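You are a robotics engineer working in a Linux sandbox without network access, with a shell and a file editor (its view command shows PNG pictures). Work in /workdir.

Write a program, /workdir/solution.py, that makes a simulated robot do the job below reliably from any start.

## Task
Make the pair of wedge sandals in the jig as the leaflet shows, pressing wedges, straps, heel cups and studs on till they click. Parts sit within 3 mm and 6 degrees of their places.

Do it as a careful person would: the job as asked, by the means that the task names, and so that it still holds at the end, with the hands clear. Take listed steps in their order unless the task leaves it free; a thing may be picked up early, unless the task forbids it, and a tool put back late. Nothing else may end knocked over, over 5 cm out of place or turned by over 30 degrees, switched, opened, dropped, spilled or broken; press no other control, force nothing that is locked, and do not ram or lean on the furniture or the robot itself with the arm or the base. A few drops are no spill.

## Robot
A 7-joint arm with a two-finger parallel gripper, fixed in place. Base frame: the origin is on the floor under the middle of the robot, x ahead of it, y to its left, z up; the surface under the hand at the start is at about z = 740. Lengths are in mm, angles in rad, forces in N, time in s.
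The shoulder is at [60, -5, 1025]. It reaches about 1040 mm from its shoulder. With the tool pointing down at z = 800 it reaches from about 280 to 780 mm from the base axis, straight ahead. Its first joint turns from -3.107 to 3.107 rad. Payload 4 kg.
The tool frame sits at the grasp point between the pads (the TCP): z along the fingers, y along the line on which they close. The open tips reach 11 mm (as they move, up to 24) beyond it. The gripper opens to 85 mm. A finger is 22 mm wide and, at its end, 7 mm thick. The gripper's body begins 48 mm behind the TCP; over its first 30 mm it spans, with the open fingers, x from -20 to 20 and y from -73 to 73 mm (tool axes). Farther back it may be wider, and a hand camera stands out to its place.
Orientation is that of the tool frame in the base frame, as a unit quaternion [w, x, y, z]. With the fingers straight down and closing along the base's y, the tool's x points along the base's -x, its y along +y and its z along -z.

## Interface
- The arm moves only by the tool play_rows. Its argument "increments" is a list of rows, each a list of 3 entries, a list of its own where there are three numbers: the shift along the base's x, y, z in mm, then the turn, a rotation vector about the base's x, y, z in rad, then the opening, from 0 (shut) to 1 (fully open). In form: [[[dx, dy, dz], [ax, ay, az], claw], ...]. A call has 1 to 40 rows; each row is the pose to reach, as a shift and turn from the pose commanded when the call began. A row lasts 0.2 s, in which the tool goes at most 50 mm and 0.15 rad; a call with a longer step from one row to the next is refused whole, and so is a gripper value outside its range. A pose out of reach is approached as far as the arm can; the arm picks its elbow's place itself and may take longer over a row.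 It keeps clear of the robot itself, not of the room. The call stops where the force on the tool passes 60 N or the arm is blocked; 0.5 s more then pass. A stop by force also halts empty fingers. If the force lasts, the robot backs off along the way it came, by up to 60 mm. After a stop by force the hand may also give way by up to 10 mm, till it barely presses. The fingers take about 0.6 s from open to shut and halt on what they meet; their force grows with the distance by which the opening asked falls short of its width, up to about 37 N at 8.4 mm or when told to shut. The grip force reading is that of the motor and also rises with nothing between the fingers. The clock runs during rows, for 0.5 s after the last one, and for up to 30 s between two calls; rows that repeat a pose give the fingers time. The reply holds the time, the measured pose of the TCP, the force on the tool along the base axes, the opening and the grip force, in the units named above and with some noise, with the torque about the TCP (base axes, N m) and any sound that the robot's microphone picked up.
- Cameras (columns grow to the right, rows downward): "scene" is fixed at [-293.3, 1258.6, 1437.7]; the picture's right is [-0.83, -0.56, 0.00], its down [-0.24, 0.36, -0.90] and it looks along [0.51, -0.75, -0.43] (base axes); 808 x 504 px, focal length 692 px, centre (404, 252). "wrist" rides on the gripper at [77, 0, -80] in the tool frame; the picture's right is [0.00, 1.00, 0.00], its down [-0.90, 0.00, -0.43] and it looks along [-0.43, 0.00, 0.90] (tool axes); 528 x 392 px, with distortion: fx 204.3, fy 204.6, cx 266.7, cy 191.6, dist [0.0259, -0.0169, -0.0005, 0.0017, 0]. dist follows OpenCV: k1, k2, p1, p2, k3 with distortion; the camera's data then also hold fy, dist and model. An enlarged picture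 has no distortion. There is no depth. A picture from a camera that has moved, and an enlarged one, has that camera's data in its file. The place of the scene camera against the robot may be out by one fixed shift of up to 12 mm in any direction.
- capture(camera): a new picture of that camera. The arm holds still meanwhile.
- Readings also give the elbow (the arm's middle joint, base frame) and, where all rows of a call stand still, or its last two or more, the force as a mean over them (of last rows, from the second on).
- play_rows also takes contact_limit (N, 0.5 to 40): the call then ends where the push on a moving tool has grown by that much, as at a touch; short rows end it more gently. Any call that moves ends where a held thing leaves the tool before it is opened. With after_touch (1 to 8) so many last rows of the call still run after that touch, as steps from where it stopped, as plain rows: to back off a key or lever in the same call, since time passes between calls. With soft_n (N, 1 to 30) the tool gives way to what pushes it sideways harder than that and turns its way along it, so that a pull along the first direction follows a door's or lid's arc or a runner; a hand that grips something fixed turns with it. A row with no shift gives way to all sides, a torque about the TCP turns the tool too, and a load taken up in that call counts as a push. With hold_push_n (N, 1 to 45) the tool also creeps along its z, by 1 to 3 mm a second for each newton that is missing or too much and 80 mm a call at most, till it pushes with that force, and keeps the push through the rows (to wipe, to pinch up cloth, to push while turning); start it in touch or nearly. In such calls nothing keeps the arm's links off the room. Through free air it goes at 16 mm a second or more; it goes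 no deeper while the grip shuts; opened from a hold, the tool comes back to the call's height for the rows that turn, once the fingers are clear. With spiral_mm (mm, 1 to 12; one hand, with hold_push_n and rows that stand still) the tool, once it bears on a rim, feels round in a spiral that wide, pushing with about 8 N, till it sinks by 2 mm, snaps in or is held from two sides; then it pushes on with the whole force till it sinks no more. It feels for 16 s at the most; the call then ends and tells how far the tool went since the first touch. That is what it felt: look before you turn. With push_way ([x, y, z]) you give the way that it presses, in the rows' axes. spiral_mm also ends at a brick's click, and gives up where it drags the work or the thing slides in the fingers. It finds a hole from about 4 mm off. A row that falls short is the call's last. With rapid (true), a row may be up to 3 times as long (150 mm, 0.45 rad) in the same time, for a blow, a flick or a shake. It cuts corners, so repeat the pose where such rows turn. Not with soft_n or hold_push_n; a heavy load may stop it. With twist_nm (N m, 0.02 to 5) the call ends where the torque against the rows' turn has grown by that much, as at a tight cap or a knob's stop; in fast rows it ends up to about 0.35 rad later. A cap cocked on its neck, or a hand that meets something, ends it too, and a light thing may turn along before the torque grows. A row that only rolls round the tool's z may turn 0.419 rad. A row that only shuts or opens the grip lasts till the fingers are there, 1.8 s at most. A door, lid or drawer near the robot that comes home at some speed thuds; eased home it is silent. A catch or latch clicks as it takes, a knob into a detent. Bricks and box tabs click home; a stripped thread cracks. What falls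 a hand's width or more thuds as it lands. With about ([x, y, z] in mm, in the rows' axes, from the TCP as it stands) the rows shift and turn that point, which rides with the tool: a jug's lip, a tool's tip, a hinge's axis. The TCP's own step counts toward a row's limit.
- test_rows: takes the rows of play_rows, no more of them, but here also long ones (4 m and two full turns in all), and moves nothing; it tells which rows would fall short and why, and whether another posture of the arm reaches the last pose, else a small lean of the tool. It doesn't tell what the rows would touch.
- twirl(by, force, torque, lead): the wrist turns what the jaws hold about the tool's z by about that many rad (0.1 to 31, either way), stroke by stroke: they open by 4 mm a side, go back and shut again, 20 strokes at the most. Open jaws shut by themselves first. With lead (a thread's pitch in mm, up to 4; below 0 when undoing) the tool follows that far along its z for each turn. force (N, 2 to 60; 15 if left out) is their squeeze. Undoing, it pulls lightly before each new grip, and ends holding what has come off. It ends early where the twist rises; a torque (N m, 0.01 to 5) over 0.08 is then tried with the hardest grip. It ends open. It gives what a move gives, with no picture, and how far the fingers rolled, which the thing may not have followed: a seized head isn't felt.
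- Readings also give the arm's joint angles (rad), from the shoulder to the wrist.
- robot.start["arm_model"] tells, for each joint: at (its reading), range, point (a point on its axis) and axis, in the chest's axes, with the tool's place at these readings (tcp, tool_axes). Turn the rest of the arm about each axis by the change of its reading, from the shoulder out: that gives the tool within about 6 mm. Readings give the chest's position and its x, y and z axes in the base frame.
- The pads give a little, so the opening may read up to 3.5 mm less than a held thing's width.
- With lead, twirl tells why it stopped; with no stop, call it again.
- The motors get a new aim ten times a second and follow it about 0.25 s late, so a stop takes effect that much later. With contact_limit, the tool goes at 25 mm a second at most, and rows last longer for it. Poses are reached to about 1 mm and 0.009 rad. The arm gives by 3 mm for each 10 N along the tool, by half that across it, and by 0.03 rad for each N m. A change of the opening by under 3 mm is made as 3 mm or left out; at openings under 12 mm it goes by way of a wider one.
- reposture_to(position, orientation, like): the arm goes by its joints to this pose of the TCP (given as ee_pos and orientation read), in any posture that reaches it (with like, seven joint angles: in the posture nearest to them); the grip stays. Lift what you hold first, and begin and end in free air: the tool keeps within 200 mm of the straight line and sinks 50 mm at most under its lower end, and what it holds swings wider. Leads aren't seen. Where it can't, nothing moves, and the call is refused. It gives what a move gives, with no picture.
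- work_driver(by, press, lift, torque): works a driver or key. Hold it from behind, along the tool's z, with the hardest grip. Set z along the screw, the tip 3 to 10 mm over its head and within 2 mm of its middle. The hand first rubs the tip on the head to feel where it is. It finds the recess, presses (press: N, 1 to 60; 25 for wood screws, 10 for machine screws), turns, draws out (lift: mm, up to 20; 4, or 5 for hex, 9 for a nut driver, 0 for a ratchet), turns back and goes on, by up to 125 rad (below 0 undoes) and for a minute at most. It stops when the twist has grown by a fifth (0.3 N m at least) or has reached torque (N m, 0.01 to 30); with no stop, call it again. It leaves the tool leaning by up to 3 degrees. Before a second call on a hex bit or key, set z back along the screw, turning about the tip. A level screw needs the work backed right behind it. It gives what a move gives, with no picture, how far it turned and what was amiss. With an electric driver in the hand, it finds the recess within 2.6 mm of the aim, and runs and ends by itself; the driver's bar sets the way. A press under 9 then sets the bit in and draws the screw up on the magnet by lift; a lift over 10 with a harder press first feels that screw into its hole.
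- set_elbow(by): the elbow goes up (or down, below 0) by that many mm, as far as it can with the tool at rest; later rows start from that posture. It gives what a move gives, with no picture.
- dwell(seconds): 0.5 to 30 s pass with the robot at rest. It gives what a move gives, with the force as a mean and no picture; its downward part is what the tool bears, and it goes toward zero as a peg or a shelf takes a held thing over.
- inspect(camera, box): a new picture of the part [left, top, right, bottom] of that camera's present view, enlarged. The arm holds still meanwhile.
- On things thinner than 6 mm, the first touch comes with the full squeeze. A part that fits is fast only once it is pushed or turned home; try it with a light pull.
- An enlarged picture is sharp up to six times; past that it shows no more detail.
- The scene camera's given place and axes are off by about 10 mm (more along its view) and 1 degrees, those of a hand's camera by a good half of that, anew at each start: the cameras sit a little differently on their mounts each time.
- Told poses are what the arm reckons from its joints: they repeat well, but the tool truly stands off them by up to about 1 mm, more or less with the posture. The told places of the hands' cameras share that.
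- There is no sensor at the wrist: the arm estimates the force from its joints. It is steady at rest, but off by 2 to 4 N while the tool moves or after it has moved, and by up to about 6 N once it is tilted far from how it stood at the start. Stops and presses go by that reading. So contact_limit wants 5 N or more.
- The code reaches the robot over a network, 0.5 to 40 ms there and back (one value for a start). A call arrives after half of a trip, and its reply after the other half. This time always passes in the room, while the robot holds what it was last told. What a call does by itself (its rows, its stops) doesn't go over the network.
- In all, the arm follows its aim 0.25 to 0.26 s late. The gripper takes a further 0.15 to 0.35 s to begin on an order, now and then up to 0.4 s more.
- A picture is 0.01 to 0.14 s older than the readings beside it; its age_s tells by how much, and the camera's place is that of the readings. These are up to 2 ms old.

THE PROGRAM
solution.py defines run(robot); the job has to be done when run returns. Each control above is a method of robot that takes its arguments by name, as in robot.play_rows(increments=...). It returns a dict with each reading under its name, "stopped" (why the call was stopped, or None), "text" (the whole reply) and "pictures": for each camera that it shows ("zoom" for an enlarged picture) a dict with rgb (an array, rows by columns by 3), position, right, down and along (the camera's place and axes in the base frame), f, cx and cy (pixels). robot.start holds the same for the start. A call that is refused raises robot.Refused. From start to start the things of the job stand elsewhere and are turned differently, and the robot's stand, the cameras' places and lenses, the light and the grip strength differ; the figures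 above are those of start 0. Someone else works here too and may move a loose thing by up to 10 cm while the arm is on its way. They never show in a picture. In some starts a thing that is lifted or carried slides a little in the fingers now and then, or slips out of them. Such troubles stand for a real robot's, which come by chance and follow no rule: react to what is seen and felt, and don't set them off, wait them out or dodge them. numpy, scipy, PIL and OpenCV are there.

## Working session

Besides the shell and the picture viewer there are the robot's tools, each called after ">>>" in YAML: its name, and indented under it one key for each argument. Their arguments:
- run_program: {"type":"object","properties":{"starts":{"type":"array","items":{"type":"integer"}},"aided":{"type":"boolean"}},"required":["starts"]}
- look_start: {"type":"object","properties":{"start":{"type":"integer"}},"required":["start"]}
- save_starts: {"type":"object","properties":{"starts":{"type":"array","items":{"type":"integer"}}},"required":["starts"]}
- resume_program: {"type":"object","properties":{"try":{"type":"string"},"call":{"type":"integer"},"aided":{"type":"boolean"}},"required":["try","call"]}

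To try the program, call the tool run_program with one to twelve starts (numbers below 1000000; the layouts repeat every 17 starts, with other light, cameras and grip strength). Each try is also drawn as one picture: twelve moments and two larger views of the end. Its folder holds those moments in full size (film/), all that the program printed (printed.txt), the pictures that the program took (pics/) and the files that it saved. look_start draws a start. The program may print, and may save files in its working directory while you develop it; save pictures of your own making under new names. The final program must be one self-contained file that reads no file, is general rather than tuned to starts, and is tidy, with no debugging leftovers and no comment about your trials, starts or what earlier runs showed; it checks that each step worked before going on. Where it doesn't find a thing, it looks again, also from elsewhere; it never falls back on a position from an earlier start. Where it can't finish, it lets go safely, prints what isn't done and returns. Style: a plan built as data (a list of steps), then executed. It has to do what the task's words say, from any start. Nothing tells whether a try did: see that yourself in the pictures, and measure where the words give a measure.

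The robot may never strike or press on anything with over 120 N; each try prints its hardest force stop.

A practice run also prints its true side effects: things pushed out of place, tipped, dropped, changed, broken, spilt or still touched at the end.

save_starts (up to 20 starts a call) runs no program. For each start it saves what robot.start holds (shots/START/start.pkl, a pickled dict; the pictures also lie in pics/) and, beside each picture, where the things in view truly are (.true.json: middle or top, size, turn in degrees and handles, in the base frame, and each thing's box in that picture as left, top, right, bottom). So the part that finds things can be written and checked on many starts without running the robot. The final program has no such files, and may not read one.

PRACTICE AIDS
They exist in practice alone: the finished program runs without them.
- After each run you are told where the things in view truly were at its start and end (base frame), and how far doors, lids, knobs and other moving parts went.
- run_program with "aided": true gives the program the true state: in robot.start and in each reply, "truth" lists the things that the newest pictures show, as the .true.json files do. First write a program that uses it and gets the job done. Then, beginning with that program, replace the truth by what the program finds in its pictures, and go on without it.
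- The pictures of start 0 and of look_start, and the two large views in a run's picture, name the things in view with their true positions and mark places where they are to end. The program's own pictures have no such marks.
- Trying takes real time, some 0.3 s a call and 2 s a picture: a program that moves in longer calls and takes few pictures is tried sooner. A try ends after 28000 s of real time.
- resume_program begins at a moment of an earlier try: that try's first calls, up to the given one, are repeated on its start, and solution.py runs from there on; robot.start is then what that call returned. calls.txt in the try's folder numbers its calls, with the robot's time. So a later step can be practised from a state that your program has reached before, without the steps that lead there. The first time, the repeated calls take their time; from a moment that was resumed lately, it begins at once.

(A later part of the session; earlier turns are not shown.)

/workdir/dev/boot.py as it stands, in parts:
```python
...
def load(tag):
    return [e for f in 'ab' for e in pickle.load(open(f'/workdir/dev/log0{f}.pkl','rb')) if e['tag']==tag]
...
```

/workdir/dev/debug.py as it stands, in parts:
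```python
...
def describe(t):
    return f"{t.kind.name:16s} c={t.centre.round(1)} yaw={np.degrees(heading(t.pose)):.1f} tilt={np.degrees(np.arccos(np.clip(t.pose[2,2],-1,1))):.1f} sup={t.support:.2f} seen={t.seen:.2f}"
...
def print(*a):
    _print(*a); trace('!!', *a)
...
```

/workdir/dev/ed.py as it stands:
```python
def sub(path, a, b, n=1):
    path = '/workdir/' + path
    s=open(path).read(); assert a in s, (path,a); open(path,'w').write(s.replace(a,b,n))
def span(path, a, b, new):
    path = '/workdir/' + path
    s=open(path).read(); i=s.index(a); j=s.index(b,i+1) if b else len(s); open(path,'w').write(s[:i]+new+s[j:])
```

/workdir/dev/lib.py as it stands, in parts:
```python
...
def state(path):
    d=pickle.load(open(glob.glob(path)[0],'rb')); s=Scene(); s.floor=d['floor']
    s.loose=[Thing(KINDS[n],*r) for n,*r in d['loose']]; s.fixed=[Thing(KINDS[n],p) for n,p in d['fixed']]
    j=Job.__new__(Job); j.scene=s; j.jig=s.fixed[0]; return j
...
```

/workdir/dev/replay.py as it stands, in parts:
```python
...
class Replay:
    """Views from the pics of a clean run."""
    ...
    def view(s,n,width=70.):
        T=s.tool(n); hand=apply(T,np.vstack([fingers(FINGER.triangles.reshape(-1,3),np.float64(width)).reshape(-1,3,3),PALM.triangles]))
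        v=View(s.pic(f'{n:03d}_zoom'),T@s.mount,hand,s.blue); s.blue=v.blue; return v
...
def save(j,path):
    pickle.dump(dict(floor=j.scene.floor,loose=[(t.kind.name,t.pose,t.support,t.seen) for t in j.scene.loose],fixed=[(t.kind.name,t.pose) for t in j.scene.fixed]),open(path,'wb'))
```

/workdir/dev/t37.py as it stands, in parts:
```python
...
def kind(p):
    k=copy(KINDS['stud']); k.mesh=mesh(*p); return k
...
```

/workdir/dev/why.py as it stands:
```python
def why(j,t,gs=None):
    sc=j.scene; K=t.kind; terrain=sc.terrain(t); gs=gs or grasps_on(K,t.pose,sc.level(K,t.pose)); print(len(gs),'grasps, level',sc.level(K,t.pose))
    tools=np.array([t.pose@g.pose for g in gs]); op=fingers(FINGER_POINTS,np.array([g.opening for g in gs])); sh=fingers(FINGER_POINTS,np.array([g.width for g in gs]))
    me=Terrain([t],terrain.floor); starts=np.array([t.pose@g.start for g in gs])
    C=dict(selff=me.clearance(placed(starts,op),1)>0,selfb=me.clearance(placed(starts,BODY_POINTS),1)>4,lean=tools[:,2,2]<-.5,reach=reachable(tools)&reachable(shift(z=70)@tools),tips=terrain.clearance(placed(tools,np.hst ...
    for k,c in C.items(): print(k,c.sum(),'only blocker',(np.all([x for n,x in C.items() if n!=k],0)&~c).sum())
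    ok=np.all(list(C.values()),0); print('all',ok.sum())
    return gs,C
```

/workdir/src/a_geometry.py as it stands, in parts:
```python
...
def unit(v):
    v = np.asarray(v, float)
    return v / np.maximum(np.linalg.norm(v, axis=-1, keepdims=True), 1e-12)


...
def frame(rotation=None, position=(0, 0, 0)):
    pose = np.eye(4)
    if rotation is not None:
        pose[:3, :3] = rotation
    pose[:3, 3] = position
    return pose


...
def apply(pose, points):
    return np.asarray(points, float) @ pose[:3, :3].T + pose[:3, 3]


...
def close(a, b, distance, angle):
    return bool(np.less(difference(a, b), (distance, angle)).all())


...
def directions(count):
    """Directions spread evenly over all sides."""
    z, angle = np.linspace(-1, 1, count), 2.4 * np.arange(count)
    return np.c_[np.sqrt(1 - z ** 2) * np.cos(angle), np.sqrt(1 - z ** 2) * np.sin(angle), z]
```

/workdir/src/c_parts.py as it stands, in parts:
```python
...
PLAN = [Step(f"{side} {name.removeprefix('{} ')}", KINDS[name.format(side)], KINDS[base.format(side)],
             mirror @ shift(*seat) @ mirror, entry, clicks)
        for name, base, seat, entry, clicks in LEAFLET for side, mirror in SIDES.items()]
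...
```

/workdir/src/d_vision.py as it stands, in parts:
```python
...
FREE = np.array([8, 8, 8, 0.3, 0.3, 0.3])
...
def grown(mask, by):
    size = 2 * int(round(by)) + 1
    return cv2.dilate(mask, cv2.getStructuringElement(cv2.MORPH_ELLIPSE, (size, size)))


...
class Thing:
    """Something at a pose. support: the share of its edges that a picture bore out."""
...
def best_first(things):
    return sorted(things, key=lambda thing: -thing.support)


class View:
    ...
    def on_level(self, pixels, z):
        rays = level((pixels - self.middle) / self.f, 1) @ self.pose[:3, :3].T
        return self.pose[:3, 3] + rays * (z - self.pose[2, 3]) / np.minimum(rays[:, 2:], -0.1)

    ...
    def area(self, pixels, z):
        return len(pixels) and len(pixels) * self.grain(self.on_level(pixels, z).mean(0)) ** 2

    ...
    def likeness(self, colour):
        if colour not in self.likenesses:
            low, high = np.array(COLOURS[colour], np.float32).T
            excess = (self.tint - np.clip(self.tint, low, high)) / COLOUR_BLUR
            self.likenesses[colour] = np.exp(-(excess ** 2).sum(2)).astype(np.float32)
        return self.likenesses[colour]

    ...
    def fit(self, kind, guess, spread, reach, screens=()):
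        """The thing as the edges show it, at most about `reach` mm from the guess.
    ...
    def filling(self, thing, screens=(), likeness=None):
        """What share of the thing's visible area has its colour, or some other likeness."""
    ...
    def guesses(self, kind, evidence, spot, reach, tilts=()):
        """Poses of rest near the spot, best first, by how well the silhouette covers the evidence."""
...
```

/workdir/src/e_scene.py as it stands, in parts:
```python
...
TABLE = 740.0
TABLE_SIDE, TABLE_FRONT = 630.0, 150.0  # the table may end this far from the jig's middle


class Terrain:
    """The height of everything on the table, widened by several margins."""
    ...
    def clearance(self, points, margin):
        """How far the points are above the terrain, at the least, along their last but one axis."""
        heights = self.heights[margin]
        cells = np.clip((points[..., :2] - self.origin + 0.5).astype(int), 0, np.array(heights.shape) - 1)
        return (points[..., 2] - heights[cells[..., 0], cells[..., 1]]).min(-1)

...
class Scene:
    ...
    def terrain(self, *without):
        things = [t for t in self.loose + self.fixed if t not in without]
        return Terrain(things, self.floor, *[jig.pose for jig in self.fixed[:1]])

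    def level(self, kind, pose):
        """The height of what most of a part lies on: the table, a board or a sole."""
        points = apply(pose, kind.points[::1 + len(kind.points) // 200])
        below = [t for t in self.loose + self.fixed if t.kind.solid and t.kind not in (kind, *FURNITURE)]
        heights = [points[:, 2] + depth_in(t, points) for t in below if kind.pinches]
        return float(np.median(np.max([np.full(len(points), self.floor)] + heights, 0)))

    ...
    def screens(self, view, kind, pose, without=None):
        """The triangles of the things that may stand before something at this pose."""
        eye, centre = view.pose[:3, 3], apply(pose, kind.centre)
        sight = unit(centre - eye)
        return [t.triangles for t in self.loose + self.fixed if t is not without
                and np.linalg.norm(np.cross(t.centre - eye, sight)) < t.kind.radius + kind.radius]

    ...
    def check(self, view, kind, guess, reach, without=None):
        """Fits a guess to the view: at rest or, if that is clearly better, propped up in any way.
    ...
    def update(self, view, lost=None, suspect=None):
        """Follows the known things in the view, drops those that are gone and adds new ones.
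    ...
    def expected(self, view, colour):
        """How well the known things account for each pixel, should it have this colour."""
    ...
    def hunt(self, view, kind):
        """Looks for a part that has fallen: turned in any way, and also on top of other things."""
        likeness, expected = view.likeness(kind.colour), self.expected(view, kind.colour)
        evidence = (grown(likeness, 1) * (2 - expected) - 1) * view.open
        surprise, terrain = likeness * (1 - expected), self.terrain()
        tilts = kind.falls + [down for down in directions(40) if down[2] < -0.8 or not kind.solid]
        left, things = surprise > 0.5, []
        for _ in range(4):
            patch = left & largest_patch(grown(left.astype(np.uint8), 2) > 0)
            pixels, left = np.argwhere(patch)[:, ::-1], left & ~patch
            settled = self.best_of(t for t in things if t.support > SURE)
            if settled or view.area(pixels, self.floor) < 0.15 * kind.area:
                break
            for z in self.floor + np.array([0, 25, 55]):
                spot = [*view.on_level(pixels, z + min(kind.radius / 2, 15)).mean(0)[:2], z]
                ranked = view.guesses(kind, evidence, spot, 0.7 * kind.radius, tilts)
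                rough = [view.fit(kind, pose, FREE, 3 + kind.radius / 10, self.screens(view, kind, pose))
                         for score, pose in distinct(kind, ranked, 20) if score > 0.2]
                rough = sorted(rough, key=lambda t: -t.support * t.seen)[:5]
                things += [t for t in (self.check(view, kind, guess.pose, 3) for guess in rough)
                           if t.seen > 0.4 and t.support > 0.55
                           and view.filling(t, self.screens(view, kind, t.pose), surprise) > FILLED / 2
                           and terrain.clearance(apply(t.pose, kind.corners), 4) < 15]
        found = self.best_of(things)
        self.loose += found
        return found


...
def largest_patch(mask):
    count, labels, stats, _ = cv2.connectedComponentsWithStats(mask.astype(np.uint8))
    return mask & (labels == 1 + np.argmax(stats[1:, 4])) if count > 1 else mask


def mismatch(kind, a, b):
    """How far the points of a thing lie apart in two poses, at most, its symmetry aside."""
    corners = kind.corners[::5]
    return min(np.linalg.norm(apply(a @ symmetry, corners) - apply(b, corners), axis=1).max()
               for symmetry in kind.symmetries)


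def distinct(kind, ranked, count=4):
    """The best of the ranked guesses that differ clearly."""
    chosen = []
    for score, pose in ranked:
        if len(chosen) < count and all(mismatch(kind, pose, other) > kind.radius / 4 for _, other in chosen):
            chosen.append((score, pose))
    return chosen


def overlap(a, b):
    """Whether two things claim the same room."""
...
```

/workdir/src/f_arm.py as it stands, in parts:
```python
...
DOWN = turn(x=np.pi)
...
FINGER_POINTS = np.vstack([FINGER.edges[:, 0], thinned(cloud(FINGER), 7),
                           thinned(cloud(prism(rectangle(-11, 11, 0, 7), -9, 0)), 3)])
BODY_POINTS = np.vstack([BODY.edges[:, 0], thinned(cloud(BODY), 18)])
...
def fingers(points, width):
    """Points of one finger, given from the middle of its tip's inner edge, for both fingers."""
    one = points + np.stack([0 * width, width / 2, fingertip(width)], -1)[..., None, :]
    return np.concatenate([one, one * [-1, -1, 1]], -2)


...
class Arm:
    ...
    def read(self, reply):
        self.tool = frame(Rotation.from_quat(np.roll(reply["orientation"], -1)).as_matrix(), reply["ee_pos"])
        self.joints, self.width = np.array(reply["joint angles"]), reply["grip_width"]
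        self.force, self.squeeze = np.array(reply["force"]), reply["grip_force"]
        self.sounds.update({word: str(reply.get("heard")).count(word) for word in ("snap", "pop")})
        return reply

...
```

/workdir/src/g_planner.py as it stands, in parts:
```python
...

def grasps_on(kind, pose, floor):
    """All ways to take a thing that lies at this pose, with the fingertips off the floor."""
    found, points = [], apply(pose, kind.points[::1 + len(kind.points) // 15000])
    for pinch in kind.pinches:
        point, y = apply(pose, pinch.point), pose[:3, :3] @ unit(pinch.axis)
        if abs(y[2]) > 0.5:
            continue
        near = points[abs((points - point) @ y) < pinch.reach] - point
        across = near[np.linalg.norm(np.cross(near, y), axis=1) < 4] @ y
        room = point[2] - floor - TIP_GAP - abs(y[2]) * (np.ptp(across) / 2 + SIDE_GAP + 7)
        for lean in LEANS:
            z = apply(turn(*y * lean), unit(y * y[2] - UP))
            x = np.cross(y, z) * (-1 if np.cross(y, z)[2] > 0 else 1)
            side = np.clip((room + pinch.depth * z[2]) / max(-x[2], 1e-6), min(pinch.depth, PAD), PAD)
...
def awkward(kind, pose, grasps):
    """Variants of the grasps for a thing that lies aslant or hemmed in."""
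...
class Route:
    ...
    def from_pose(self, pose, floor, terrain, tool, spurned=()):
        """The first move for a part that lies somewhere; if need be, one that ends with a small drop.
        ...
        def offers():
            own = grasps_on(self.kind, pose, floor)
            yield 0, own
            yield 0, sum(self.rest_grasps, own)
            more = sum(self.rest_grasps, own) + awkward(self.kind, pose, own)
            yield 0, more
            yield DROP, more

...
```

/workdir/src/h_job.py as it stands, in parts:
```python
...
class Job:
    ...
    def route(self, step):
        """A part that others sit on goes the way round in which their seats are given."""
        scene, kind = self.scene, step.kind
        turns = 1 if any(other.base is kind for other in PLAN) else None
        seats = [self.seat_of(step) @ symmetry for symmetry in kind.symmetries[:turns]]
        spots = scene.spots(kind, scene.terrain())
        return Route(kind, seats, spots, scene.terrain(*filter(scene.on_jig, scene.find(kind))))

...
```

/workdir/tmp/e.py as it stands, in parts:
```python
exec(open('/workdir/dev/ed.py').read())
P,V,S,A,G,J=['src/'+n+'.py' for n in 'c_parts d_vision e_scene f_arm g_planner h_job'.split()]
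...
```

View /workdir/tmp/a.png

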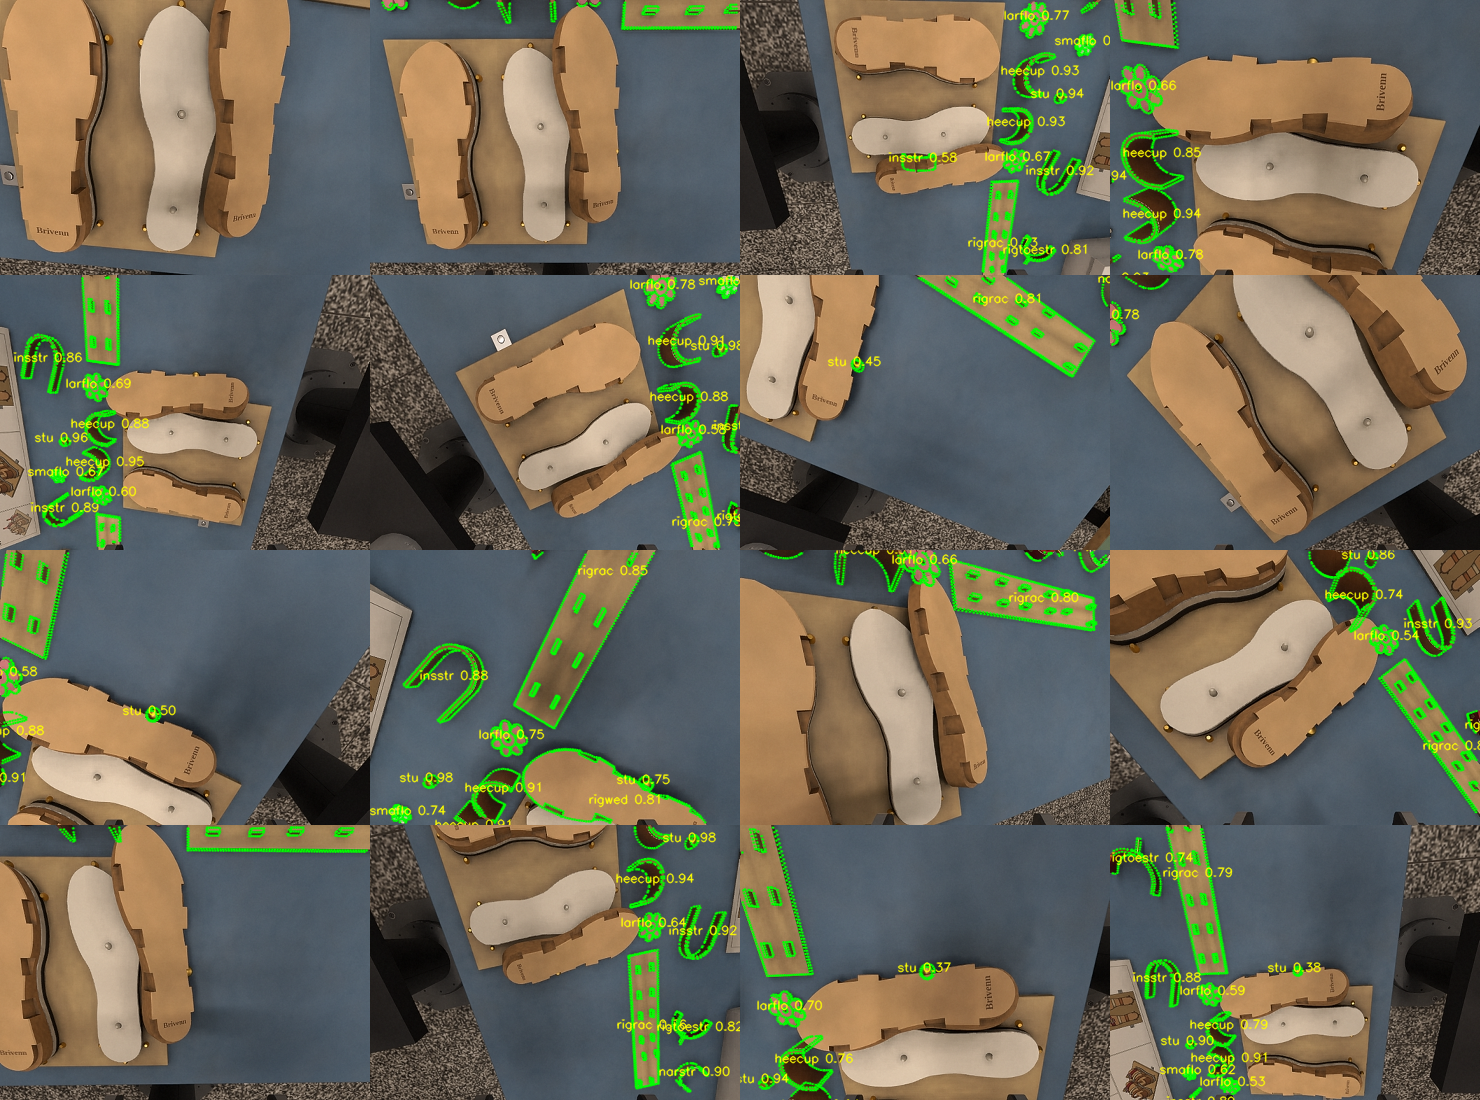

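```bash
cd /workdir && cat > dev/t55.py <<'E'
exec(open('/workdir/dev/replay.py').read())
R=Replay.__new__(Replay); R.dir='runs/047_start69/pics'; R.told=frame(np.transpose([[0,1,0],[-0.9024,0,-0.431],[-0.431,0,0.9024]]),[77,0,-80]); R.mount,R.blue=pickle.load(open('tmp/m69.pkl','rb'))
j=state('tmp/s69.pkl'); sc=j.scene; K=PLAN[5].kind
if not os.path.exists('tmp/w69.npy'):
    f=sc.update(R.view(234),K); t=sc.check(R.view(189),K,f[0].pose,5,f[0]); np.save('tmp/w69.npy',t.pose); j=state('tmp/s69.pkl'); sc=j.scene
true=np.load('tmp/w69.npy'); T=Thing(K,true)
E
cat > dev/t56.py <<'E'
exec(open('/workdir/dev/t55.py').read())
print(describe(T)); print([d.round(2) for d in directions(40) if d[2]<-.8], true[2,:3])
ims=[]
for n in (187,189,192,196,198,201,236,239):
    v=R.view(n); t=sc.check(v,K,true,3); likeness, expected = v.likeness(K.colour), sc.expected(v, K.colour); surprise=likeness*(1-expected)
    scr=sc.screens(v,K,t.pose)
    print(n,describe(t),'fill',round(v.filling(t,scr),2),'surprise',round(v.filling(t,scr,surprise),2),'clear',sc.terrain().clearance(apply(t.pose,K.corners),4).round(1),[o.kind.name for o in sc.loose+sc.fixed if overlap(t,o)])
    left=surprise>.5; patch=left & largest_patch(grown(left.astype(np.uint8), 2) > 0); pixels=np.argwhere(patch)[:, ::-1]; print('   area',v.area(pixels,sc.floor)/K.area)
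    evidence = (grown(likeness, 1) * (2 - expected) - 1) * v.open
    tilts = K.falls + [down for down in directions(40) if down[2] < -0.8]
    for z in sc.floor + np.array([0, 25, 55]):
        spot = [*v.on_level(pixels, z + 15).mean(0)[:2], z]
        ranked = distinct(K,v.guesses(K, evidence, spot, 0.7 * K.radius, tilts),20)
        rough = [v.fit(K, pose, FREE, 3 + K.radius / 10, sc.screens(v, K, pose)) for score, pose in ranked]
        print('   ',' '.join(f'{s:.2f}/{mismatch(K,p,true):.0f}>{mismatch(K,r.pose,true):.0f}/{r.support:.2f}' for (s,p),r in list(zip(ranked,rough))[:7]))
    ims.append(cv2.resize(np.dstack([surprise,likeness,expected]),None,fx=.7,fy=.7)*255)
cv2.imwrite('tmp/a.png',np.vstack([np.hstack(ims[i:i+4]) for i in range(0,len(ims),4)]))
sc.loose.append(T); gs,C=why(j,T); why(j,T,awkward(K,true,gs))
m=j.route(PLAN[5]).from_pose(true,sc.level(K,true),sc.terrain(T),DOWN); print(m)
E
time python3 dev/t56.py
```

```text
right wedge      c=[488.  -20.  774.4] yaw=-85.8 tilt=29.5 sup=1.00 seen=1.00
[array([ 0.,  0., -1.]), array([-0.23,  0.21, -0.95]), array([ 0.04, -0.44, -0.9 ]), array([ 0.32,  0.42, -0.85])] [-0.49  0.04  0.87]
187 right wedge      c=[488.1 -20.1 774.5] yaw=-85.8 tilt=29.3 sup=0.80 seen=0.92 fill 0.99 surprise 0.56 clear -9.8 ['stud']
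   area 0.5480241038919508
    0.49/42>41/0.27 0.46/253>254/0.20 0.45/65>67/0.20 0.44/245>244/0.21 0.39/94>102/0.10 0.37/256>254/0.17 0.37/66>72/0.10
    0.46/29>54/0.22 0.42/250>250/0.16 0.35/95>85/0.15 0.35/46>45/0.11 0.35/239>237/0.17 0.32/91>103/0.11 0.32/236>236/0.17
    0.35/65>62/0.24 0.33/251>251/0.13 0.30/66>65/0.12 0.27/235>237/0.15 0.27/68>72/0.08 0.25/263>265/0.07 0.24/132>130/0.07
189 right wedge      c=[488.  -20.  774.4] yaw=-85.8 tilt=29.5 sup=0.82 seen=1.00 fill 0.99 surprise 0.58 clear -9.9 ['stud']
   area 0.5993267892730401
    0.54/61>64/0.23 0.51/42>21/0.25 0.50/90>73/0.16 0.48/246>246/0.21 0.43/234>234/0.18 0.42/251>250/0.15 0.38/91>75/0.12
    0.53/30>55/0.24 0.46/238>236/0.13 0.43/85>88/0.15 0.40/114>121/0.15 0.39/255>259/0.17 0.38/88>80/0.14 0.35/43>37/0.13
    0.41/61>61/0.13 0.37/255>258/0.15 0.36/250>249/0.13 0.35/63>63/0.17 0.30/122>111/0.10 0.29/117>108/0.14 0.28/263>261/0.12
192 right wedge      c=[488.2 -20.3 774.4] yaw=-85.8 tilt=29.2 sup=0.75 seen=1.00 fill 0.98 surprise 0.55 clear -9.9 ['stud']
   area 0.5159945275644008
    0.51/42>24/0.37 0.51/61>66/0.36 0.49/91>81/0.23 0.49/241>239/0.27 0.48/236>234/0.28 0.48/242>239/0.26 0.44/91>97/0.27
    0.54/29>39/0.23 0.52/115>111/0.21 0.50/87>83/0.34 0.49/235>234/0.26 0.44/248>251/0.25 0.41/251>253/0.23 0.40/247>250/0.20
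    0.45/60>79/0.24 0.41/251>252/0.27 0.41/149>153/0.16 0.39/117>126/0.13 0.36/143>141/0.19 0.35/239>238/0.18 0.35/262>265/0.17
196 right wedge      c=[489.  -19.9 774.8] yaw=-85.8 tilt=29.4 sup=0.81 seen=1.00 fill 0.99 surprise 0.64 clear -9.6 ['stud']
   area 0.6869451818164166
    0.56/61>62/0.17 0.51/45>51/0.13 0.49/254>256/0.22 0.49/89>83/0.15 0.39/239>238/0.14 0.36/64>53/0.10 0.34/237>238/0.10
    0.55/28>41/0.23 0.44/238>239/0.13 0.44/84>74/0.11 0.39/46>39/0.10 0.36/113>131/0.17 0.35/262>265/0.16 0.32/237>237/0.15
    0.41/61>54/0.09 0.36/58>54/0.16 0.36/261>263/0.12 0.26/249>249/0.12 0.25/247>248/0.06 0.23/114>110/0.09 0.22/114>119/0.09
198 right wedge      c=[488.4 -20.3 775.2] yaw=-85.9 tilt=29.3 sup=0.79 seen=1.00 fill 0.99 surprise 0.55 clear -9.0 ['stud']
   area 0.5277752340872803
    0.54/60>46/0.32 0.51/42>31/0.29 0.49/86>86/0.28 0.47/243>241/0.27 0.44/248>245/0.14 0.44/88>77/0.20 0.40/47>54/0.29
    0.54/28>37/0.45 0.52/83>77/0.28 0.51/110>103/0.29 0.42/252>256/0.26 0.40/236>239/0.17 0.39/116>97/0.18 0.39/257>265/0.10
    0.48/58>65/0.27 0.41/113>113/0.14 0.40/140>142/0.17 0.38/250>252/0.23 0.37/64>64/0.16 0.36/142>143/0.16 0.36/267>275/0.26
201 right wedge      c=[488.3 -20.7 774.2] yaw=-85.9 tilt=29.3 sup=0.70 seen=1.00 fill 0.98 surprise 0.62 clear -10.0 ['stud']
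   area 0.5481599485983353
    0.51/42>43/0.36 0.51/236>235/0.19 0.50/242>241/0.19 0.48/64>71/0.27 0.48/96>82/0.22 0.43/231>231/0.18 0.43/240>239/0.19
    0.50/29>42/0.24 0.50/127>124/0.18 0.48/236>234/0.23 0.42/93>88/0.28 0.42/93>75/0.21 0.41/248>253/0.14 0.38/245>242/0.14
    0.40/65>63/0.12 0.39/164>166/0.17 0.38/251>251/0.16 0.37/241>242/0.17 0.35/152>147/0.16 0.32/129>131/0.10 0.32/65>72/0.12
236 right wedge      c=[488.2 -20.5 774.2] yaw=-85.8 tilt=29.4 sup=0.76 seen=1.00 fill 0.99 surprise 0.65 clear -10.1 ['stud']
   area 0.6247294795688115
    0.50/42>52/0.19 0.49/238>236/0.18 0.48/111>110/0.21 0.48/242>240/0.13 0.45/239>241/0.18 0.43/46>41/0.09 0.42/71>61/0.19
    0.46/34>32/0.16 0.44/238>238/0.11 0.39/144>165/0.13 0.39/38>36/0.13 0.38/236>235/0.15 0.33/238>236/0.10 0.33/251>250/0.16
    0.31/75>66/0.14 0.30/248>247/0.13 0.30/66>65/0.07 0.29/259>258/0.11 0.28/243>243/0.11 0.21/266>265/0.11 0.19/69>77/0.07
239 right wedge      c=[488.4 -20.7 774.4] yaw=-86.0 tilt=29.6 sup=0.78 seen=1.00 fill 0.99 surprise 0.59 clear -9.9 ['stud']
   area 0.5196309310650093
    0.50/67>65/0.18 0.48/49>49/0.21 0.45/58>51/0.17 0.44/94>91/0.08 0.38/268>270/0.19 0.38/69>58/0.09 0.38/237>240/0.17
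    0.57/29>35/0.27 0.48/84>71/0.16 0.39/238>237/0.11 0.38/111>112/0.09 0.35/59>58/0.10 0.33/256>259/0.12 0.33/297>297/0.21
    0.43/63>56/0.14 0.37/276>277/0.18 0.33/63>62/0.16 0.32/115>119/0.09 0.27/257>258/0.12 0.27/118>112/0.11 0.26/142>136/0.08
0 grasps, level 750.3373250921884[ WARN:0@33.110] global loadsave.cpp:1063 imwrite_ Unsupported depth image for selected encoder is fallbacked to CV_8U.
Traceback (most recent call last):
  File "/workdir/dev/t56.py", line 18, in <module>
    sc.loose.append(T); gs,C=why(j,T); why(j,T,awkward(K,true,gs))
                             ~~~^^^^^
  File "<string>", line 5, in why
  File "/workdir/src/a_geometry.py", line 64, in placed
    return points @ poses[:, :3, :3].transpose(0, 2, 1) + poses[:, None, :3, 3]
                    ~~~~~^^^^^^^^^^^
IndexError: too many indices for array: array is 1-dimensional, but 3 were indexed

real	0m33.420s
user	0m34.916s
sys	0m0.324s
```

View /workdir/tmp/a.png

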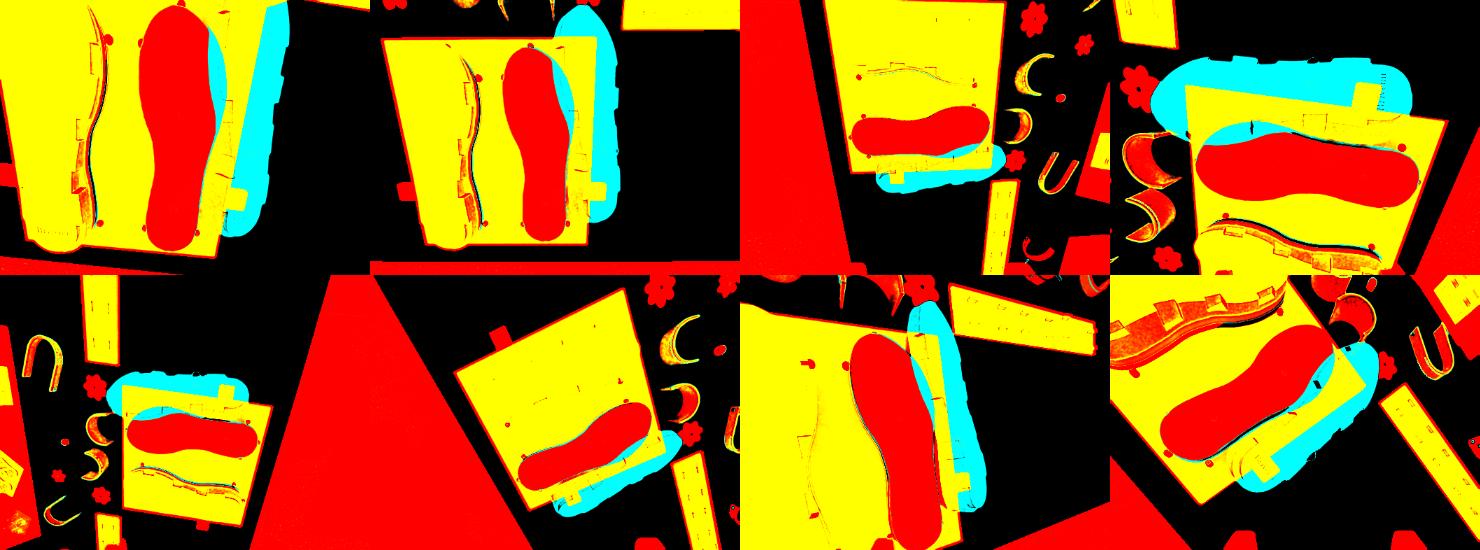

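```bash
cd /workdir && cat dev/x3.py dev/run_steps.py; cat tmp/drops.txt; sed -n 1,150p src/c_parts.py | head -150; sed -n 330,380p src/c_parts.py
```

```text
# injected drops: DROPS maps a part of the step title to how many times it is dropped
DROPS = dict(eval(open('/workdir/tmp/drops.txt').read())); _play = Arm.play; _rng = np.random.default_rng(int.from_bytes(os.getcwd().encode()[-12:], 'little') % 2**32); CUR = ['']
_wrap(Job, 'do', lambda self, step: CUR.__setitem__(0, step.title))
def play(self, poses, **options):
    key = next((k for k, n in DROPS.items() if k in CUR[0] and n > 0), None)
    if key and not options and self.holding and len(poses) >= 6 and _rng.random() < (0.4 if "strap" in CUR[0] else 0.8):
        DROPS[key] -= 1; k = int(_rng.integers(2, len(poses) - 2))
        if k > 16: _play(self, poses[:k - 12]); poses = poses[k - 12:]; k = 12
        batch = poses[:k + 4]
        rows = [[(p[:3, 3] - self.aim[:3, 3]).tolist(), rotation_vector(p @ inverse(self.aim)).tolist(), float((self.opening if i < k else min(self.width + 14, 85)) / WIDEST)] for i, p in enumerate(batch)]
        self.read(self.robot.play_rows(increments=rows)); self.aim = batch[-1].copy(); self.held_width = np.inf
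        return 'INJECTED: the held thing left the tool'
    return _play(self, poses, **options)
Arm.play = play
_run = run
def _rev(self, r, memo):
    trace('REVIEW', [s.title for s in r])
_wrap(Job, 'review', lambda self: snapshot(self, 20), _rev)
def run(robot):
    try:
        if not RESUME and LAST == 20: return _run(Spy(robot))
        if RESUME: job = restore(robot, f'/workdir/runs/{RESUME}/state_{FIRST}.pkl')
        else:
            job = Job(Spy(robot)); job.calibrate(); job.survey()
        for step in PLAN[FIRST:LAST]: job.do(step)
        if LAST == 20: job.review()
        snapshot(job, LAST); trace('END call', job.arm.robot.n)
    except Exception:
        trace(traceback.format_exc()); _print(traceback.format_exc()[-150:])
    finally:
        dump()
{"toe strap":2,"narrow strap":2,"instep strap":2,"cup":1,"flower":1,"stud":1}

# --------------------------------------------------------------------------------- parts
# Frame of the left sandal: x to its right, y to the toe, z up. The right one is its mirror.

MIRROR = np.diag([-1.0, 1, 1, 1])
SIDES = {"left": np.eye(4), "right": MIRROR}
SOLE = np.array([
    1.1, -116.0, 6.4, -114.8, 11.5, -112.8, 16.3, -109.8, 20.5, -105.7, 23.4, -101.1, 25.1,
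    -95.9, 26.6, -89.4, 27.5, -82.3, 27.2, -73.8, 26.2, -62.4, 24.7, -49.1, 22.5, -36.5, 21.1,
    -27.3, 21.0, -18.7, 21.9, -9.0, 23.4, 1.5, 24.9, 9.3, 28.5, 17.3, 33.4, 27.9, 35.9, 36.5,
    38.4, 46.6, 39.9, 55.7, 40.4, 65.0, 40.3, 74.8, 39.3, 83.2, 37.4, 90.4, 34.7, 97.5, 31.8,
    103.2, 28.0, 108.2, 22.8, 112.1, 17.8, 114.5, 12.7, 116.1, 8.0, 116.0, 2.9, 115.2, -3.1,
    112.7, -9.5, 109.2, -15.7, 104.6, -21.6, 99.2, -26.6, 92.9, -30.8, 86.3, -34.0, 79.2, -36.9,
    70.7, -39.2, 61.7, -40.3, 54.0, -40.4, 45.8, -39.4, 35.1, -38.2, 24.2, -35.5, 11.9, -33.4,
    -0.4, -31.8, -12.5, -31.3, -22.1, -31.2, -37.4, -31.2, -51.8, -31.5, -67.2, -31.9, -79.4,
    -31.3, -87.5, -29.7, -94.8, -27.8, -100.8, -24.7, -105.8, -20.3, -110.0, -15.0, -113.3,
    -9.9, -115.1, -4.1, -116.0]).reshape(-1, 2)
SOLE_PINS = (-2.65, -61.9), (-1.84, 35.9)
SOLE_IN_JIG = shift(x=-57.75)
JIG_PINS = ((-59.9, -120.5), (-92.1, -94.85), (-27.6, -94.85), (-91.8, 89.8), (-15.25, 89.8),
            (-47.9, 120.4))
JIG_THICKNESS = 10.2
NOTCHES = (((-44.33, -23.42, 17.66), (3.6, 22.46, 20.88), (57.43, 80.37, 34.16)),
           ((-44.33, -23.42, -26.85), (3.6, 22.46, -30.21), (45.51, 68.36, -32.84)))
NOTCH_FLOOR, HEEL_LEDGE = 7.52, 25.62
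HEEL_CENTRE, HEEL_RADIUS, HEEL_END = (-2.15, -86.84), 23.54, -75.86
STITCHES = level(circle(27.8, 120)[75:106], 37.3)  # on the heel cup's back, under its top rim only
CUP_OVERTURNED = shift(z=41.9) @ turn(y=np.pi)
TOE_SKEW = 0.171
RACK_TABS = ((-135.5, 8.1), (-135.5, -20), (-64.6, 20.1), (-64.6, -7.8), (-22.6, 12), (-22.6, -12),
             (32.3, 12), (32.3, -12), (75.7, 13), (75.7, -13), (124.1, 13), (124.1, -13))


def jig_mesh():
    pins = [lathe([(4, 0), (4, 3.83), (1.9, 7.16)], 12).moved(shift(*at)) for at in JIG_PINS]
    clamp = prism(rectangle(-143, -121.2, -59, -39), -JIG_THICKNESS, 0).without_edges()
    half = joined([marking(SOLE, 0).moved(SOLE_IN_JIG), clamp] + pins)
    letter = np.array([[-75, 34.1], [-43.6, 34.1], [-43.6, 41], [-66.1, 41], [-66.1, 76.1], [-75, 76.1]])
    board = prism(rectangle(-121.14, 121.14, -129.24, 128.9), -JIG_THICKNESS, 0)
    return board + half + half.moved(MIRROR) + marking(letter, 0)


def outsole_mesh():
    pin = lathe([(3.5, 8), (3.5, 22), (1.45, 25)], 16)
    return joined([prism(SOLE, 0.6, 8, 0.8)] + [pin.moved(shift(*at)) for at in SOLE_PINS])


def midsole_mesh():
    return joined([prism(SOLE, 0.6, 9, 0.8)] + [marking(circle(3.78) + at, 9) for at in SOLE_PINS])


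def wedge_mesh():
    """A base plate, a ledge for the heel cup and the notched, sloping body."""
    toe = np.argmax(SOLE[:, 1])
    flanks = SOLE[:toe + 1], np.vstack([SOLE[:1], SOLE[:toe - 1:-1]])
    rims, ledges = [], []
    for flank, notches in zip(flanks, NOTCHES):
        def edge(y):
            return np.interp(y, flank[:, 1], flank[:, 0]), y, 1
        rim, last = [edge(HEEL_END)], HEEL_END
        for start, end, wall in notches:
            rim += [(x, y, 1) for x, y in flank if last + 2 < y < start - 2]
            rim += [edge(start), (wall, start, 0), (wall, end, 0), edge(end)]
            last = end
        rims.append(rim + [(x, y, 1) for x, y in flank if y > last + 2])
        ledges.append([(x, y) for x, y in flank if y < HEEL_END - 2] + [edge(HEEL_END + 1)[:2]])
    arc = -circle(HEEL_RADIUS, 28)[:15] + HEEL_CENTRE
    core = level(np.vstack([[arc[0, 0], HEEL_END], arc, [arc[-1, 0], HEEL_END]]), 0)
    plan = np.vstack([core, rims[0], rims[1][-2::-1]])
    outline, bevel = plan[:, :2], 1.22 * plan[:, 2]
    fall = np.clip((outline[:, 1] + 70.04) / 114.48, 0, 1)
    top = 35.64 - 18.08 * fall ** 2 * (3 - 2 * fall)
    face = inset(outline, bevel)
    corner = (bevel > 0) & (np.roll(bevel, 1) * np.roll(bevel, -1) == 0)
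    face[corner] = outline[corner] - np.sign(outline[corner]) * [1.22, 0]
    body = loft([level(outline, 0.76), level(outline, top - bevel - 0.01), level(face, top)])
    ledge = inset(np.array(ledges[1][:0:-1] + ledges[0]), 0.08)
    return body + prism(inset(SOLE, 0.08), 0.8, NOTCH_FLOOR) + prism(ledge, 3, HEEL_LEDGE)


def toe_strap_mesh():
    skew = np.eye(4)
    skew[1, 0] = TOE_SKEW
    post = lathe([(2.33, 44), (2.33, 62.25), (0.95, 64.2)], 16)
    collar = lathe([(7.94, 43.1), (7.94, 44.75)])
    return arch(75.4, 43.6, 31.7, 22.05, 3.75, 0.5).moved(skew) + collar + post


def heel_cup_mesh():
    return arch(55.6, 37.7, 27.75, 41.9, 3.84, 0.5).moved(shift(0, 9.95, 20.95) @ turn(x=np.pi / 2))


def flower_mesh(petals, at, length, width, waist, top, hub, hub_top):
    oval = circle(1, 14) * [width, length]
    petal = loft([level(oval * size + [0, at], z) for size, z in ((0.78, 0), (1, waist), (0.8, top))])
    ring = joined([petal.moved(turn(z=2 * np.pi * k / petals)) for k in range(petals)])
    return ring + prism(circle(hub, 24), 0, hub_top) + marking(circle(2.93), hub_top)


def stud_mesh():
    body = lathe([(7.45, 0), (7.45, 8.82), (5.75, 11.79), (3, 12.8)], 24)
    return body + marking(circle(5.77, 24), 11.81) + marking(circle(3.5), 0).moved(turn(x=np.pi))


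def rack_mesh():
    tabs = [prism(rectangle(-6.9, 6.9, -1.7, 1.7) + at, 4.1, 13) for at in RACK_TABS]
    return joined([prism(rectangle(-151.65, 151.65, -26.8, 26.8), 0, 4.1)] + tabs)


def slab(x0, x1, y0, y1, height):
    """A box in small facets, so that a camera close by still sees most of them whole."""
    corners = rectangle(x0, x1, y0, y1)
    outline = np.vstack([np.linspace(a, b, 5)[:-1] for a, b in zip(corners, np.roll(corners, -1, 0))])
    return loft([level(outline, z) for z in np.linspace(0, height, 5)])


def leaflet_mesh():
    foot = prism(rectangle(-180, 180, 10, 150), 0, 3).without_edges()
    return slab(-210, 210, 0, 4, 298).moved(shift(z=9.1) @ turn(x=-0.54)) + foot


def cloud(mesh):
    """Points on the surface, about a millimetre apart."""
    random = np.random.default_rng(0)
    a, b, c = mesh.triangles.transpose(1, 0, 2)
    area = np.linalg.norm(np.cross(b - a, c - a), axis=1)
    chosen = random.choice(len(a), min(int(area.sum() / 2), 100000), p=area / area.sum())
    faces = (random.dirichlet([1, 1, 1], len(chosen))[..., None] * mesh.triangles[chosen]).sum(1)
    start, along = mesh.edges[:, 0], mesh.edges[:, 1] - mesh.edges[:, 0]
    count = np.ceil(np.linalg.norm(along, axis=1) / 1.5).astype(int)
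    share = np.concatenate([np.arange(n) / n for n in count if n])[:, None]
    return np.vstack([faces, np.repeat(start, count, 0) + np.repeat(along, count, 0) * share])


def spaced(points, spacing):
    """The numbers of some points, one from each cell of a grid."""
    cells = np.floor(points / spacing) @ 4096.0 ** np.arange(points.shape[1])
    return np.unique(cells, return_index=True)[1]


def thinned(points, spacing):
    return points[spaced(points, spacing)]


class Pinch(NamedTuple):
    """The pads close along `axis` on what lies within `reach` of `point`, `depth` from their tips."""
    point: tuple
    axis: tuple
    reach: float
    depth: float
    ("{} wedge", "{} midsole", (0, 0, 9), 8, True),
    ("{} toe strap", "{} wedge", (0.66, 62.92, NOTCH_FLOOR), 10.1, True),
    ("narrow strap", "{} wedge", (-4.67, 13.03, NOTCH_FLOOR), 15.3, True),
    ("instep strap", "{} wedge", (-4.6, -33.88, NOTCH_FLOOR), 24.8, True),
    ("heel cup", "{} wedge", (*HEEL_CENTRE, HEEL_LEDGE), 10, True),
    ("large flower", "{} toe strap", (0, 0, 44.75), 19.5, False),
    ("small flower", "{} toe strap", (0, 0, 51.54), 12.7, False),
    ("stud", "{} toe strap", (0, 0, 59.7), 4.6, True),
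)
PLAN = [Step(f"{side} {name.removeprefix('{} ')}", KINDS[name.format(side)], KINDS[base.format(side)],
             mirror @ shift(*seat) @ mirror, entry, clicks)
        for name, base, seat, entry, clicks in LEAFLET for side, mirror in SIDES.items()]
NEEDED = Counter(step.kind for step in PLAN)
```

```bash
cd /workdir && cat > dev/t57.py <<'E'
exec(open('/workdir/dev/t55.py').read())
ROLLED=[unit([np.sin(r),p,-np.cos(r)]) for r in np.radians(range(-90,91,15)) for p in ((0,-.12,.12) if abs(r)<.6 else (0,))]
def distinct2(kind, ranked, count, gap):
    chosen = []
    for score, pose in ranked:
        if len(chosen) < count and all(mismatch(kind, pose, other) > gap for _, other in chosen):
            chosen.append((score, pose))
    return chosen
for n in (187,189,192,196,198,201,236,239):
    v=R.view(n); likeness, expected = v.likeness(K.colour), sc.expected(v, K.colour); surprise=likeness*(1-expected)
    left=surprise>.5; patch=left & largest_patch(grown(left.astype(np.uint8), 2) > 0); pixels=np.argwhere(patch)[:, ::-1]
    evidence = (grown(likeness, 1) * (2 - expected) - 1) * v.open; print(n)
    for z in sc.floor + np.array([0, 25]):
        spot = [*v.on_level(pixels, z + 15).mean(0)[:2], z]; t0=time.time()
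        G=v.guesses(K, evidence, spot, 0.7 * K.radius, ROLLED); t1=time.time()
        ranked = distinct2(K,G,20,12)
        rough = [v.fit(K, pose, FREE, 3 + K.radius / 10, sc.screens(v, K, pose)) for score, pose in ranked]
        print(f'  {t1-t0:.0f}s {time.time()-t1:.0f}s',' '.join(f'{s:.2f}/{mismatch(K,p,true):.0f}>{mismatch(K,r.pose,true):.0f}/{r.support:.2f}' for (s,p),r in list(zip(ranked,rough))[:6]),'| best',[(round(r.support,2),round(mismatch(K,r.pose,true))) for r in best_first(rough)[:3]])
E
time python3 dev/t57.py | sed 's/np.float64//g'
```

```text
187
  3s 1s 0.56/52>52/0.13 0.52/21>7/0.19 0.52/7>0/0.80 0.52/30>32/0.31 0.51/18>0/0.80 0.50/38>46/0.29 | best [((0.8), 0), ((0.8), 0), ((0.34), 17)]
  3s 1s 0.48/70>75/0.08 0.46/29>54/0.22 0.45/34>35/0.22 0.44/33>31/0.19 0.43/29>44/0.29 0.42/35>41/0.26 | best [((0.29), 44), ((0.27), 37), ((0.26), 62)]
189
  2s 1s 0.60/6>0/0.82 0.58/28>29/0.44 0.56/25>8/0.50 0.56/43>49/0.26 0.55/21>0/0.82 0.55/56>56/0.25 | best [((0.82), 0), ((0.82), 0), ((0.81), 0)]
  3s 1s 0.53/30>55/0.24 0.49/32>42/0.27 0.49/30>35/0.24 0.49/51>61/0.19 0.48/53>66/0.22 0.48/44>43/0.28 | best [((0.29), 43), ((0.29), 18), ((0.28), 43)]
192
  3s 1s 0.63/28>32/0.46 0.60/5>1/0.75 0.58/18>1/0.74 0.58/21>1/0.76 0.56/27>24/0.44 0.56/52>54/0.17 | best [((0.76), 1), ((0.75), 1), ((0.74), 1)]
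  3s 1s 0.57/53>57/0.36 0.55/33>50/0.36 0.54/29>39/0.23 0.53/31>31/0.36 0.53/55>74/0.29 0.53/52>53/0.31 | best [((0.37), 27), ((0.36), 35), ((0.36), 50)]
196
  3s 1s 0.65/7>1/0.80 0.59/27>30/0.31 0.59/43>46/0.26 0.58/43>47/0.20 0.58/27>24/0.39 0.58/28>23/0.36 | best [((0.81), 1), ((0.8), 1), ((0.52), 3)]
  3s 1s 0.55/28>41/0.23 0.53/28>46/0.24 0.51/30>35/0.17 0.51/53>51/0.20 0.50/44>40/0.19 0.49/46>49/0.19 | best [((0.24), 46), ((0.24), 39), ((0.24), 49)]
198
  2s 1s 0.60/6>2/0.80 0.57/26>15/0.58 0.56/42>45/0.31 0.55/49>42/0.33 0.55/26>27/0.33 0.55/56>56/0.33 | best [((0.8), 2), ((0.8), 2), ((0.8), 1)]
  3s 1s 0.55/29>40/0.32 0.54/52>52/0.33 0.54/48>49/0.30 0.54/28>37/0.45 0.54/30>38/0.45 0.53/66>70/0.29 | best [((0.48), 48), ((0.45), 37), ((0.45), 38)]
201
  3s 1s 0.63/19>3/0.54 0.63/6>1/0.70 0.61/27>1/0.70 0.61/86>85/0.21 0.59/21>1/0.70 0.58/26>33/0.44 | best [((0.7), 1), ((0.7), 1), ((0.7), 1)]
  3s 1s 0.57/34>37/0.35 0.55/56>41/0.36 0.53/33>28/0.26 0.52/38>54/0.33 0.52/114>114/0.16 0.52/249>249/0.16 | best [((0.36), 41), ((0.35), 37), ((0.34), 49)]
236
  3s 1s 0.66/6>1/0.75 0.63/20>1/0.75 0.62/35>33/0.42 0.59/235>235/0.16 0.58/235>233/0.18 0.58/243>240/0.18 | best [((0.76), 1), ((0.75), 1), ((0.75), 1)]
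  3s 1s 0.52/36>48/0.21 0.51/249>249/0.14 0.49/64>72/0.22 0.49/249>249/0.11 0.48/243>243/0.10 0.48/53>46/0.19 | best [((0.35), 38), ((0.24), 59), ((0.22), 72)]
239
  3s 1s 0.59/7>11/0.54 0.57/27>21/0.39 0.57/34>26/0.20 0.55/49>37/0.22 0.55/18>14/0.31 0.54/28>17/0.33 | best [((0.62), 8), ((0.54), 11), ((0.4), 12)]
  3s 1s 0.57/29>35/0.27 0.55/53>46/0.25 0.54/48>40/0.25 0.53/31>35/0.21 0.53/46>34/0.23 0.51/53>28/0.33 | best [((0.62), 3), ((0.33), 28), ((0.31), 34)]
real	0m54.024s
user	0m54.153s
sys	0m0.118s
```

```bash
cd /workdir && python3 - <<'E'
exec(open('dev/ed.py').read())
sub('src/e_scene.py','''TABLE_SIDE, TABLE_FRONT = 630.0, 150.0  # the table may end this far from the jig's middle
''','''TABLE_SIDE, TABLE_FRONT = 630.0, 150.0  # the table may end this far from the jig's middle
ROLLED = [unit([np.sin(roll), pitch, -np.cos(roll)]) for roll in np.radians(range(-90, 91, 15))
          for pitch in (0, -0.12, 0.12) if abs(roll) < 0.6 or not pitch]  # how a sole may lie on things
''')
sub('src/e_scene.py','''        tilts = kind.falls + [down for down in directions(40) if down[2] < -0.8 or not kind.solid]
''','''        tilts, rises = (ROLLED, [0, 14, 28]) if kind.solid else ([*kind.falls, *directions(40)], [0, 25, 55])
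''')
sub('src/e_scene.py','for z in self.floor + np.array([0, 25, 55]):','for z in self.floor + np.array(rises):')
sub('src/e_scene.py','distinct(kind, ranked, 20) if','distinct(kind, ranked, 20, 12) if')
sub('src/e_scene.py','''def distinct(kind, ranked, count=4):
    """The best of the ranked guesses that differ clearly."""
    chosen = []
    for score, pose in ranked:
        if len(chosen) < count and all(mismatch(kind, pose, other) > kind.radius / 4 for _, other in chosen):
''','''def distinct(kind, ranked, count=4, gap=np.inf):
    """The best of the ranked guesses that differ by a good part of the thing's size, or by the gap."""
    chosen, gap = [], min(gap, kind.radius / 4)
    for score, pose in ranked:
        if len(chosen) < count and all(mismatch(kind, pose, other) > gap for _, other in chosen):
''')
sub('src/g_planner.py','''def grasps_on(kind, pose, floor):
    """All ways to take a thing that lies at this pose, with the fingertips off the floor."""
''','''def grasps_on(kind, pose, floor, slant=0.5):
    """All ways to take a thing that lies at this pose, with the fingertips off the floor.

    slant: how steeply the line may rise on which the fingers close.
    """
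''')
sub('src/g_planner.py','if abs(y[2]) > 0.5:','if abs(y[2]) > slant:')
sub('src/g_planner.py','''            more = sum(self.rest_grasps, own) + awkward(self.kind, pose, own)
''','''            if self.kind.solid:
                own = own + grasps_on(self.kind, pose, terrain.floor, 0.8)
            more = sum(self.rest_grasps, own) + awkward(self.kind, pose, own)
''')
E
cat > dev/t58.py <<'E'
exec(open('/workdir/dev/t55.py').read())
sc.loose.append(T); gs=grasps_on(K,true,sc.floor,.8); gs,C=why(j,T,gs); why(j,T,awkward(K,true,gs))
t0=time.time(); m=j.route(PLAN[5]).from_pose(true,sc.level(K,true),sc.terrain(T),DOWN); print(m,time.time()-t0)
terr=sc.terrain(T)
for g in gs[::2]:
    P=true@g.pose; f=apply(P,fingers(FINGER_POINTS,g.opening)); h=len(f)//2
    if P[2,2]<-.8: print(g.pose[:3,3].round(1),round(g.width,1),terr.clearance(f[:h],1).round(1),terr.clearance(f[h:],1).round(1),terr.clearance(apply(P,BODY_POINTS),8).round(1))
E
python3 dev/t58.py
```

```text
126 grasps, level 750.3373250921884
selff 0 only blocker 29
selfb 86 only blocker 0
lean 126 only blocker 0
reach 74 only blocker 0
tips 58 only blocker 0
body 107 only blocker 0
all 0
219 grasps, level 750.3373250921884
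selff 89 only blocker 29
selfb 179 only blocker 0
lean 219 only blocker 0
reach 136 only blocker 14
tips 104 only blocker 33
body 194 only blocker 0
all 29
Move(price=np.float64(11.64951889011591), grasp=Grasp(pose=array([[ 0.  ,  1.  ,  0.  ,  5.21],
       [ 1.  ,  0.  , -0.04, -7.52],
       [-0.04, -0.  , -1.  , 23.43],
       [ 0.  ,  0.  ,  0.  ,  1.  ]]), width=np.float64(57.22533170108897), price=5.5, to_seat=True, gap=5.0, run_up=35.0), goal=array([[ -0.  ,   1.  ,  -0.  , 457.43],
       [ -1.  ,  -0.  ,  -0.  ,  42.93],
       [ -0.  ,   0.  ,   1.  , 767.35],
       [  0.  ,   0.  ,   0.  ,   1.  ]]), seats=True) 1.4775152206420898
[  5.2 -19.5  24.1] 54.2 1.6 9.3 51.1
[  5.1 -21.1  24. ] 54.6 -0.3 7.6 45.9
[  5.2 -17.9  23.9] 54.5 -0.3 7.5 45.9
[  3.7 -33.5  23.9] 55.3 1.6 9.8 51.1
[  3.5 -36.2  23.6] 55.7 -0.4 8.5 45.8
[  3.6 -30.9  23.4] 55.5 -0.5 7.9 45.7
[ 5.2 -7.5 23.4] 57.2 1.4 10.6 50.9
[ 5.2 -8.  23.4] 58.2 -0.4 9.3 45.8
[ 5.1 -7.  23.6] 57.1 -0.2 9.0 46.1
[  2.6 -51.5  23.7] 57.7 1.3 10.8 50.8
[  2.7 -49.8  25.7] 57.4 1.3 11.8 47.5
[  2.5 -53.1  25.7] 58.1 1.2 10.9 47.5
[  2.2 -69.5  24.8] 59.2 1.8 13.0 51.3
[  2.3 -66.8  26.7] 59.1 1.7 13.1 47.9
[  2.2 -71.9  26.8] 59.2 1.7 13.5 47.9
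```

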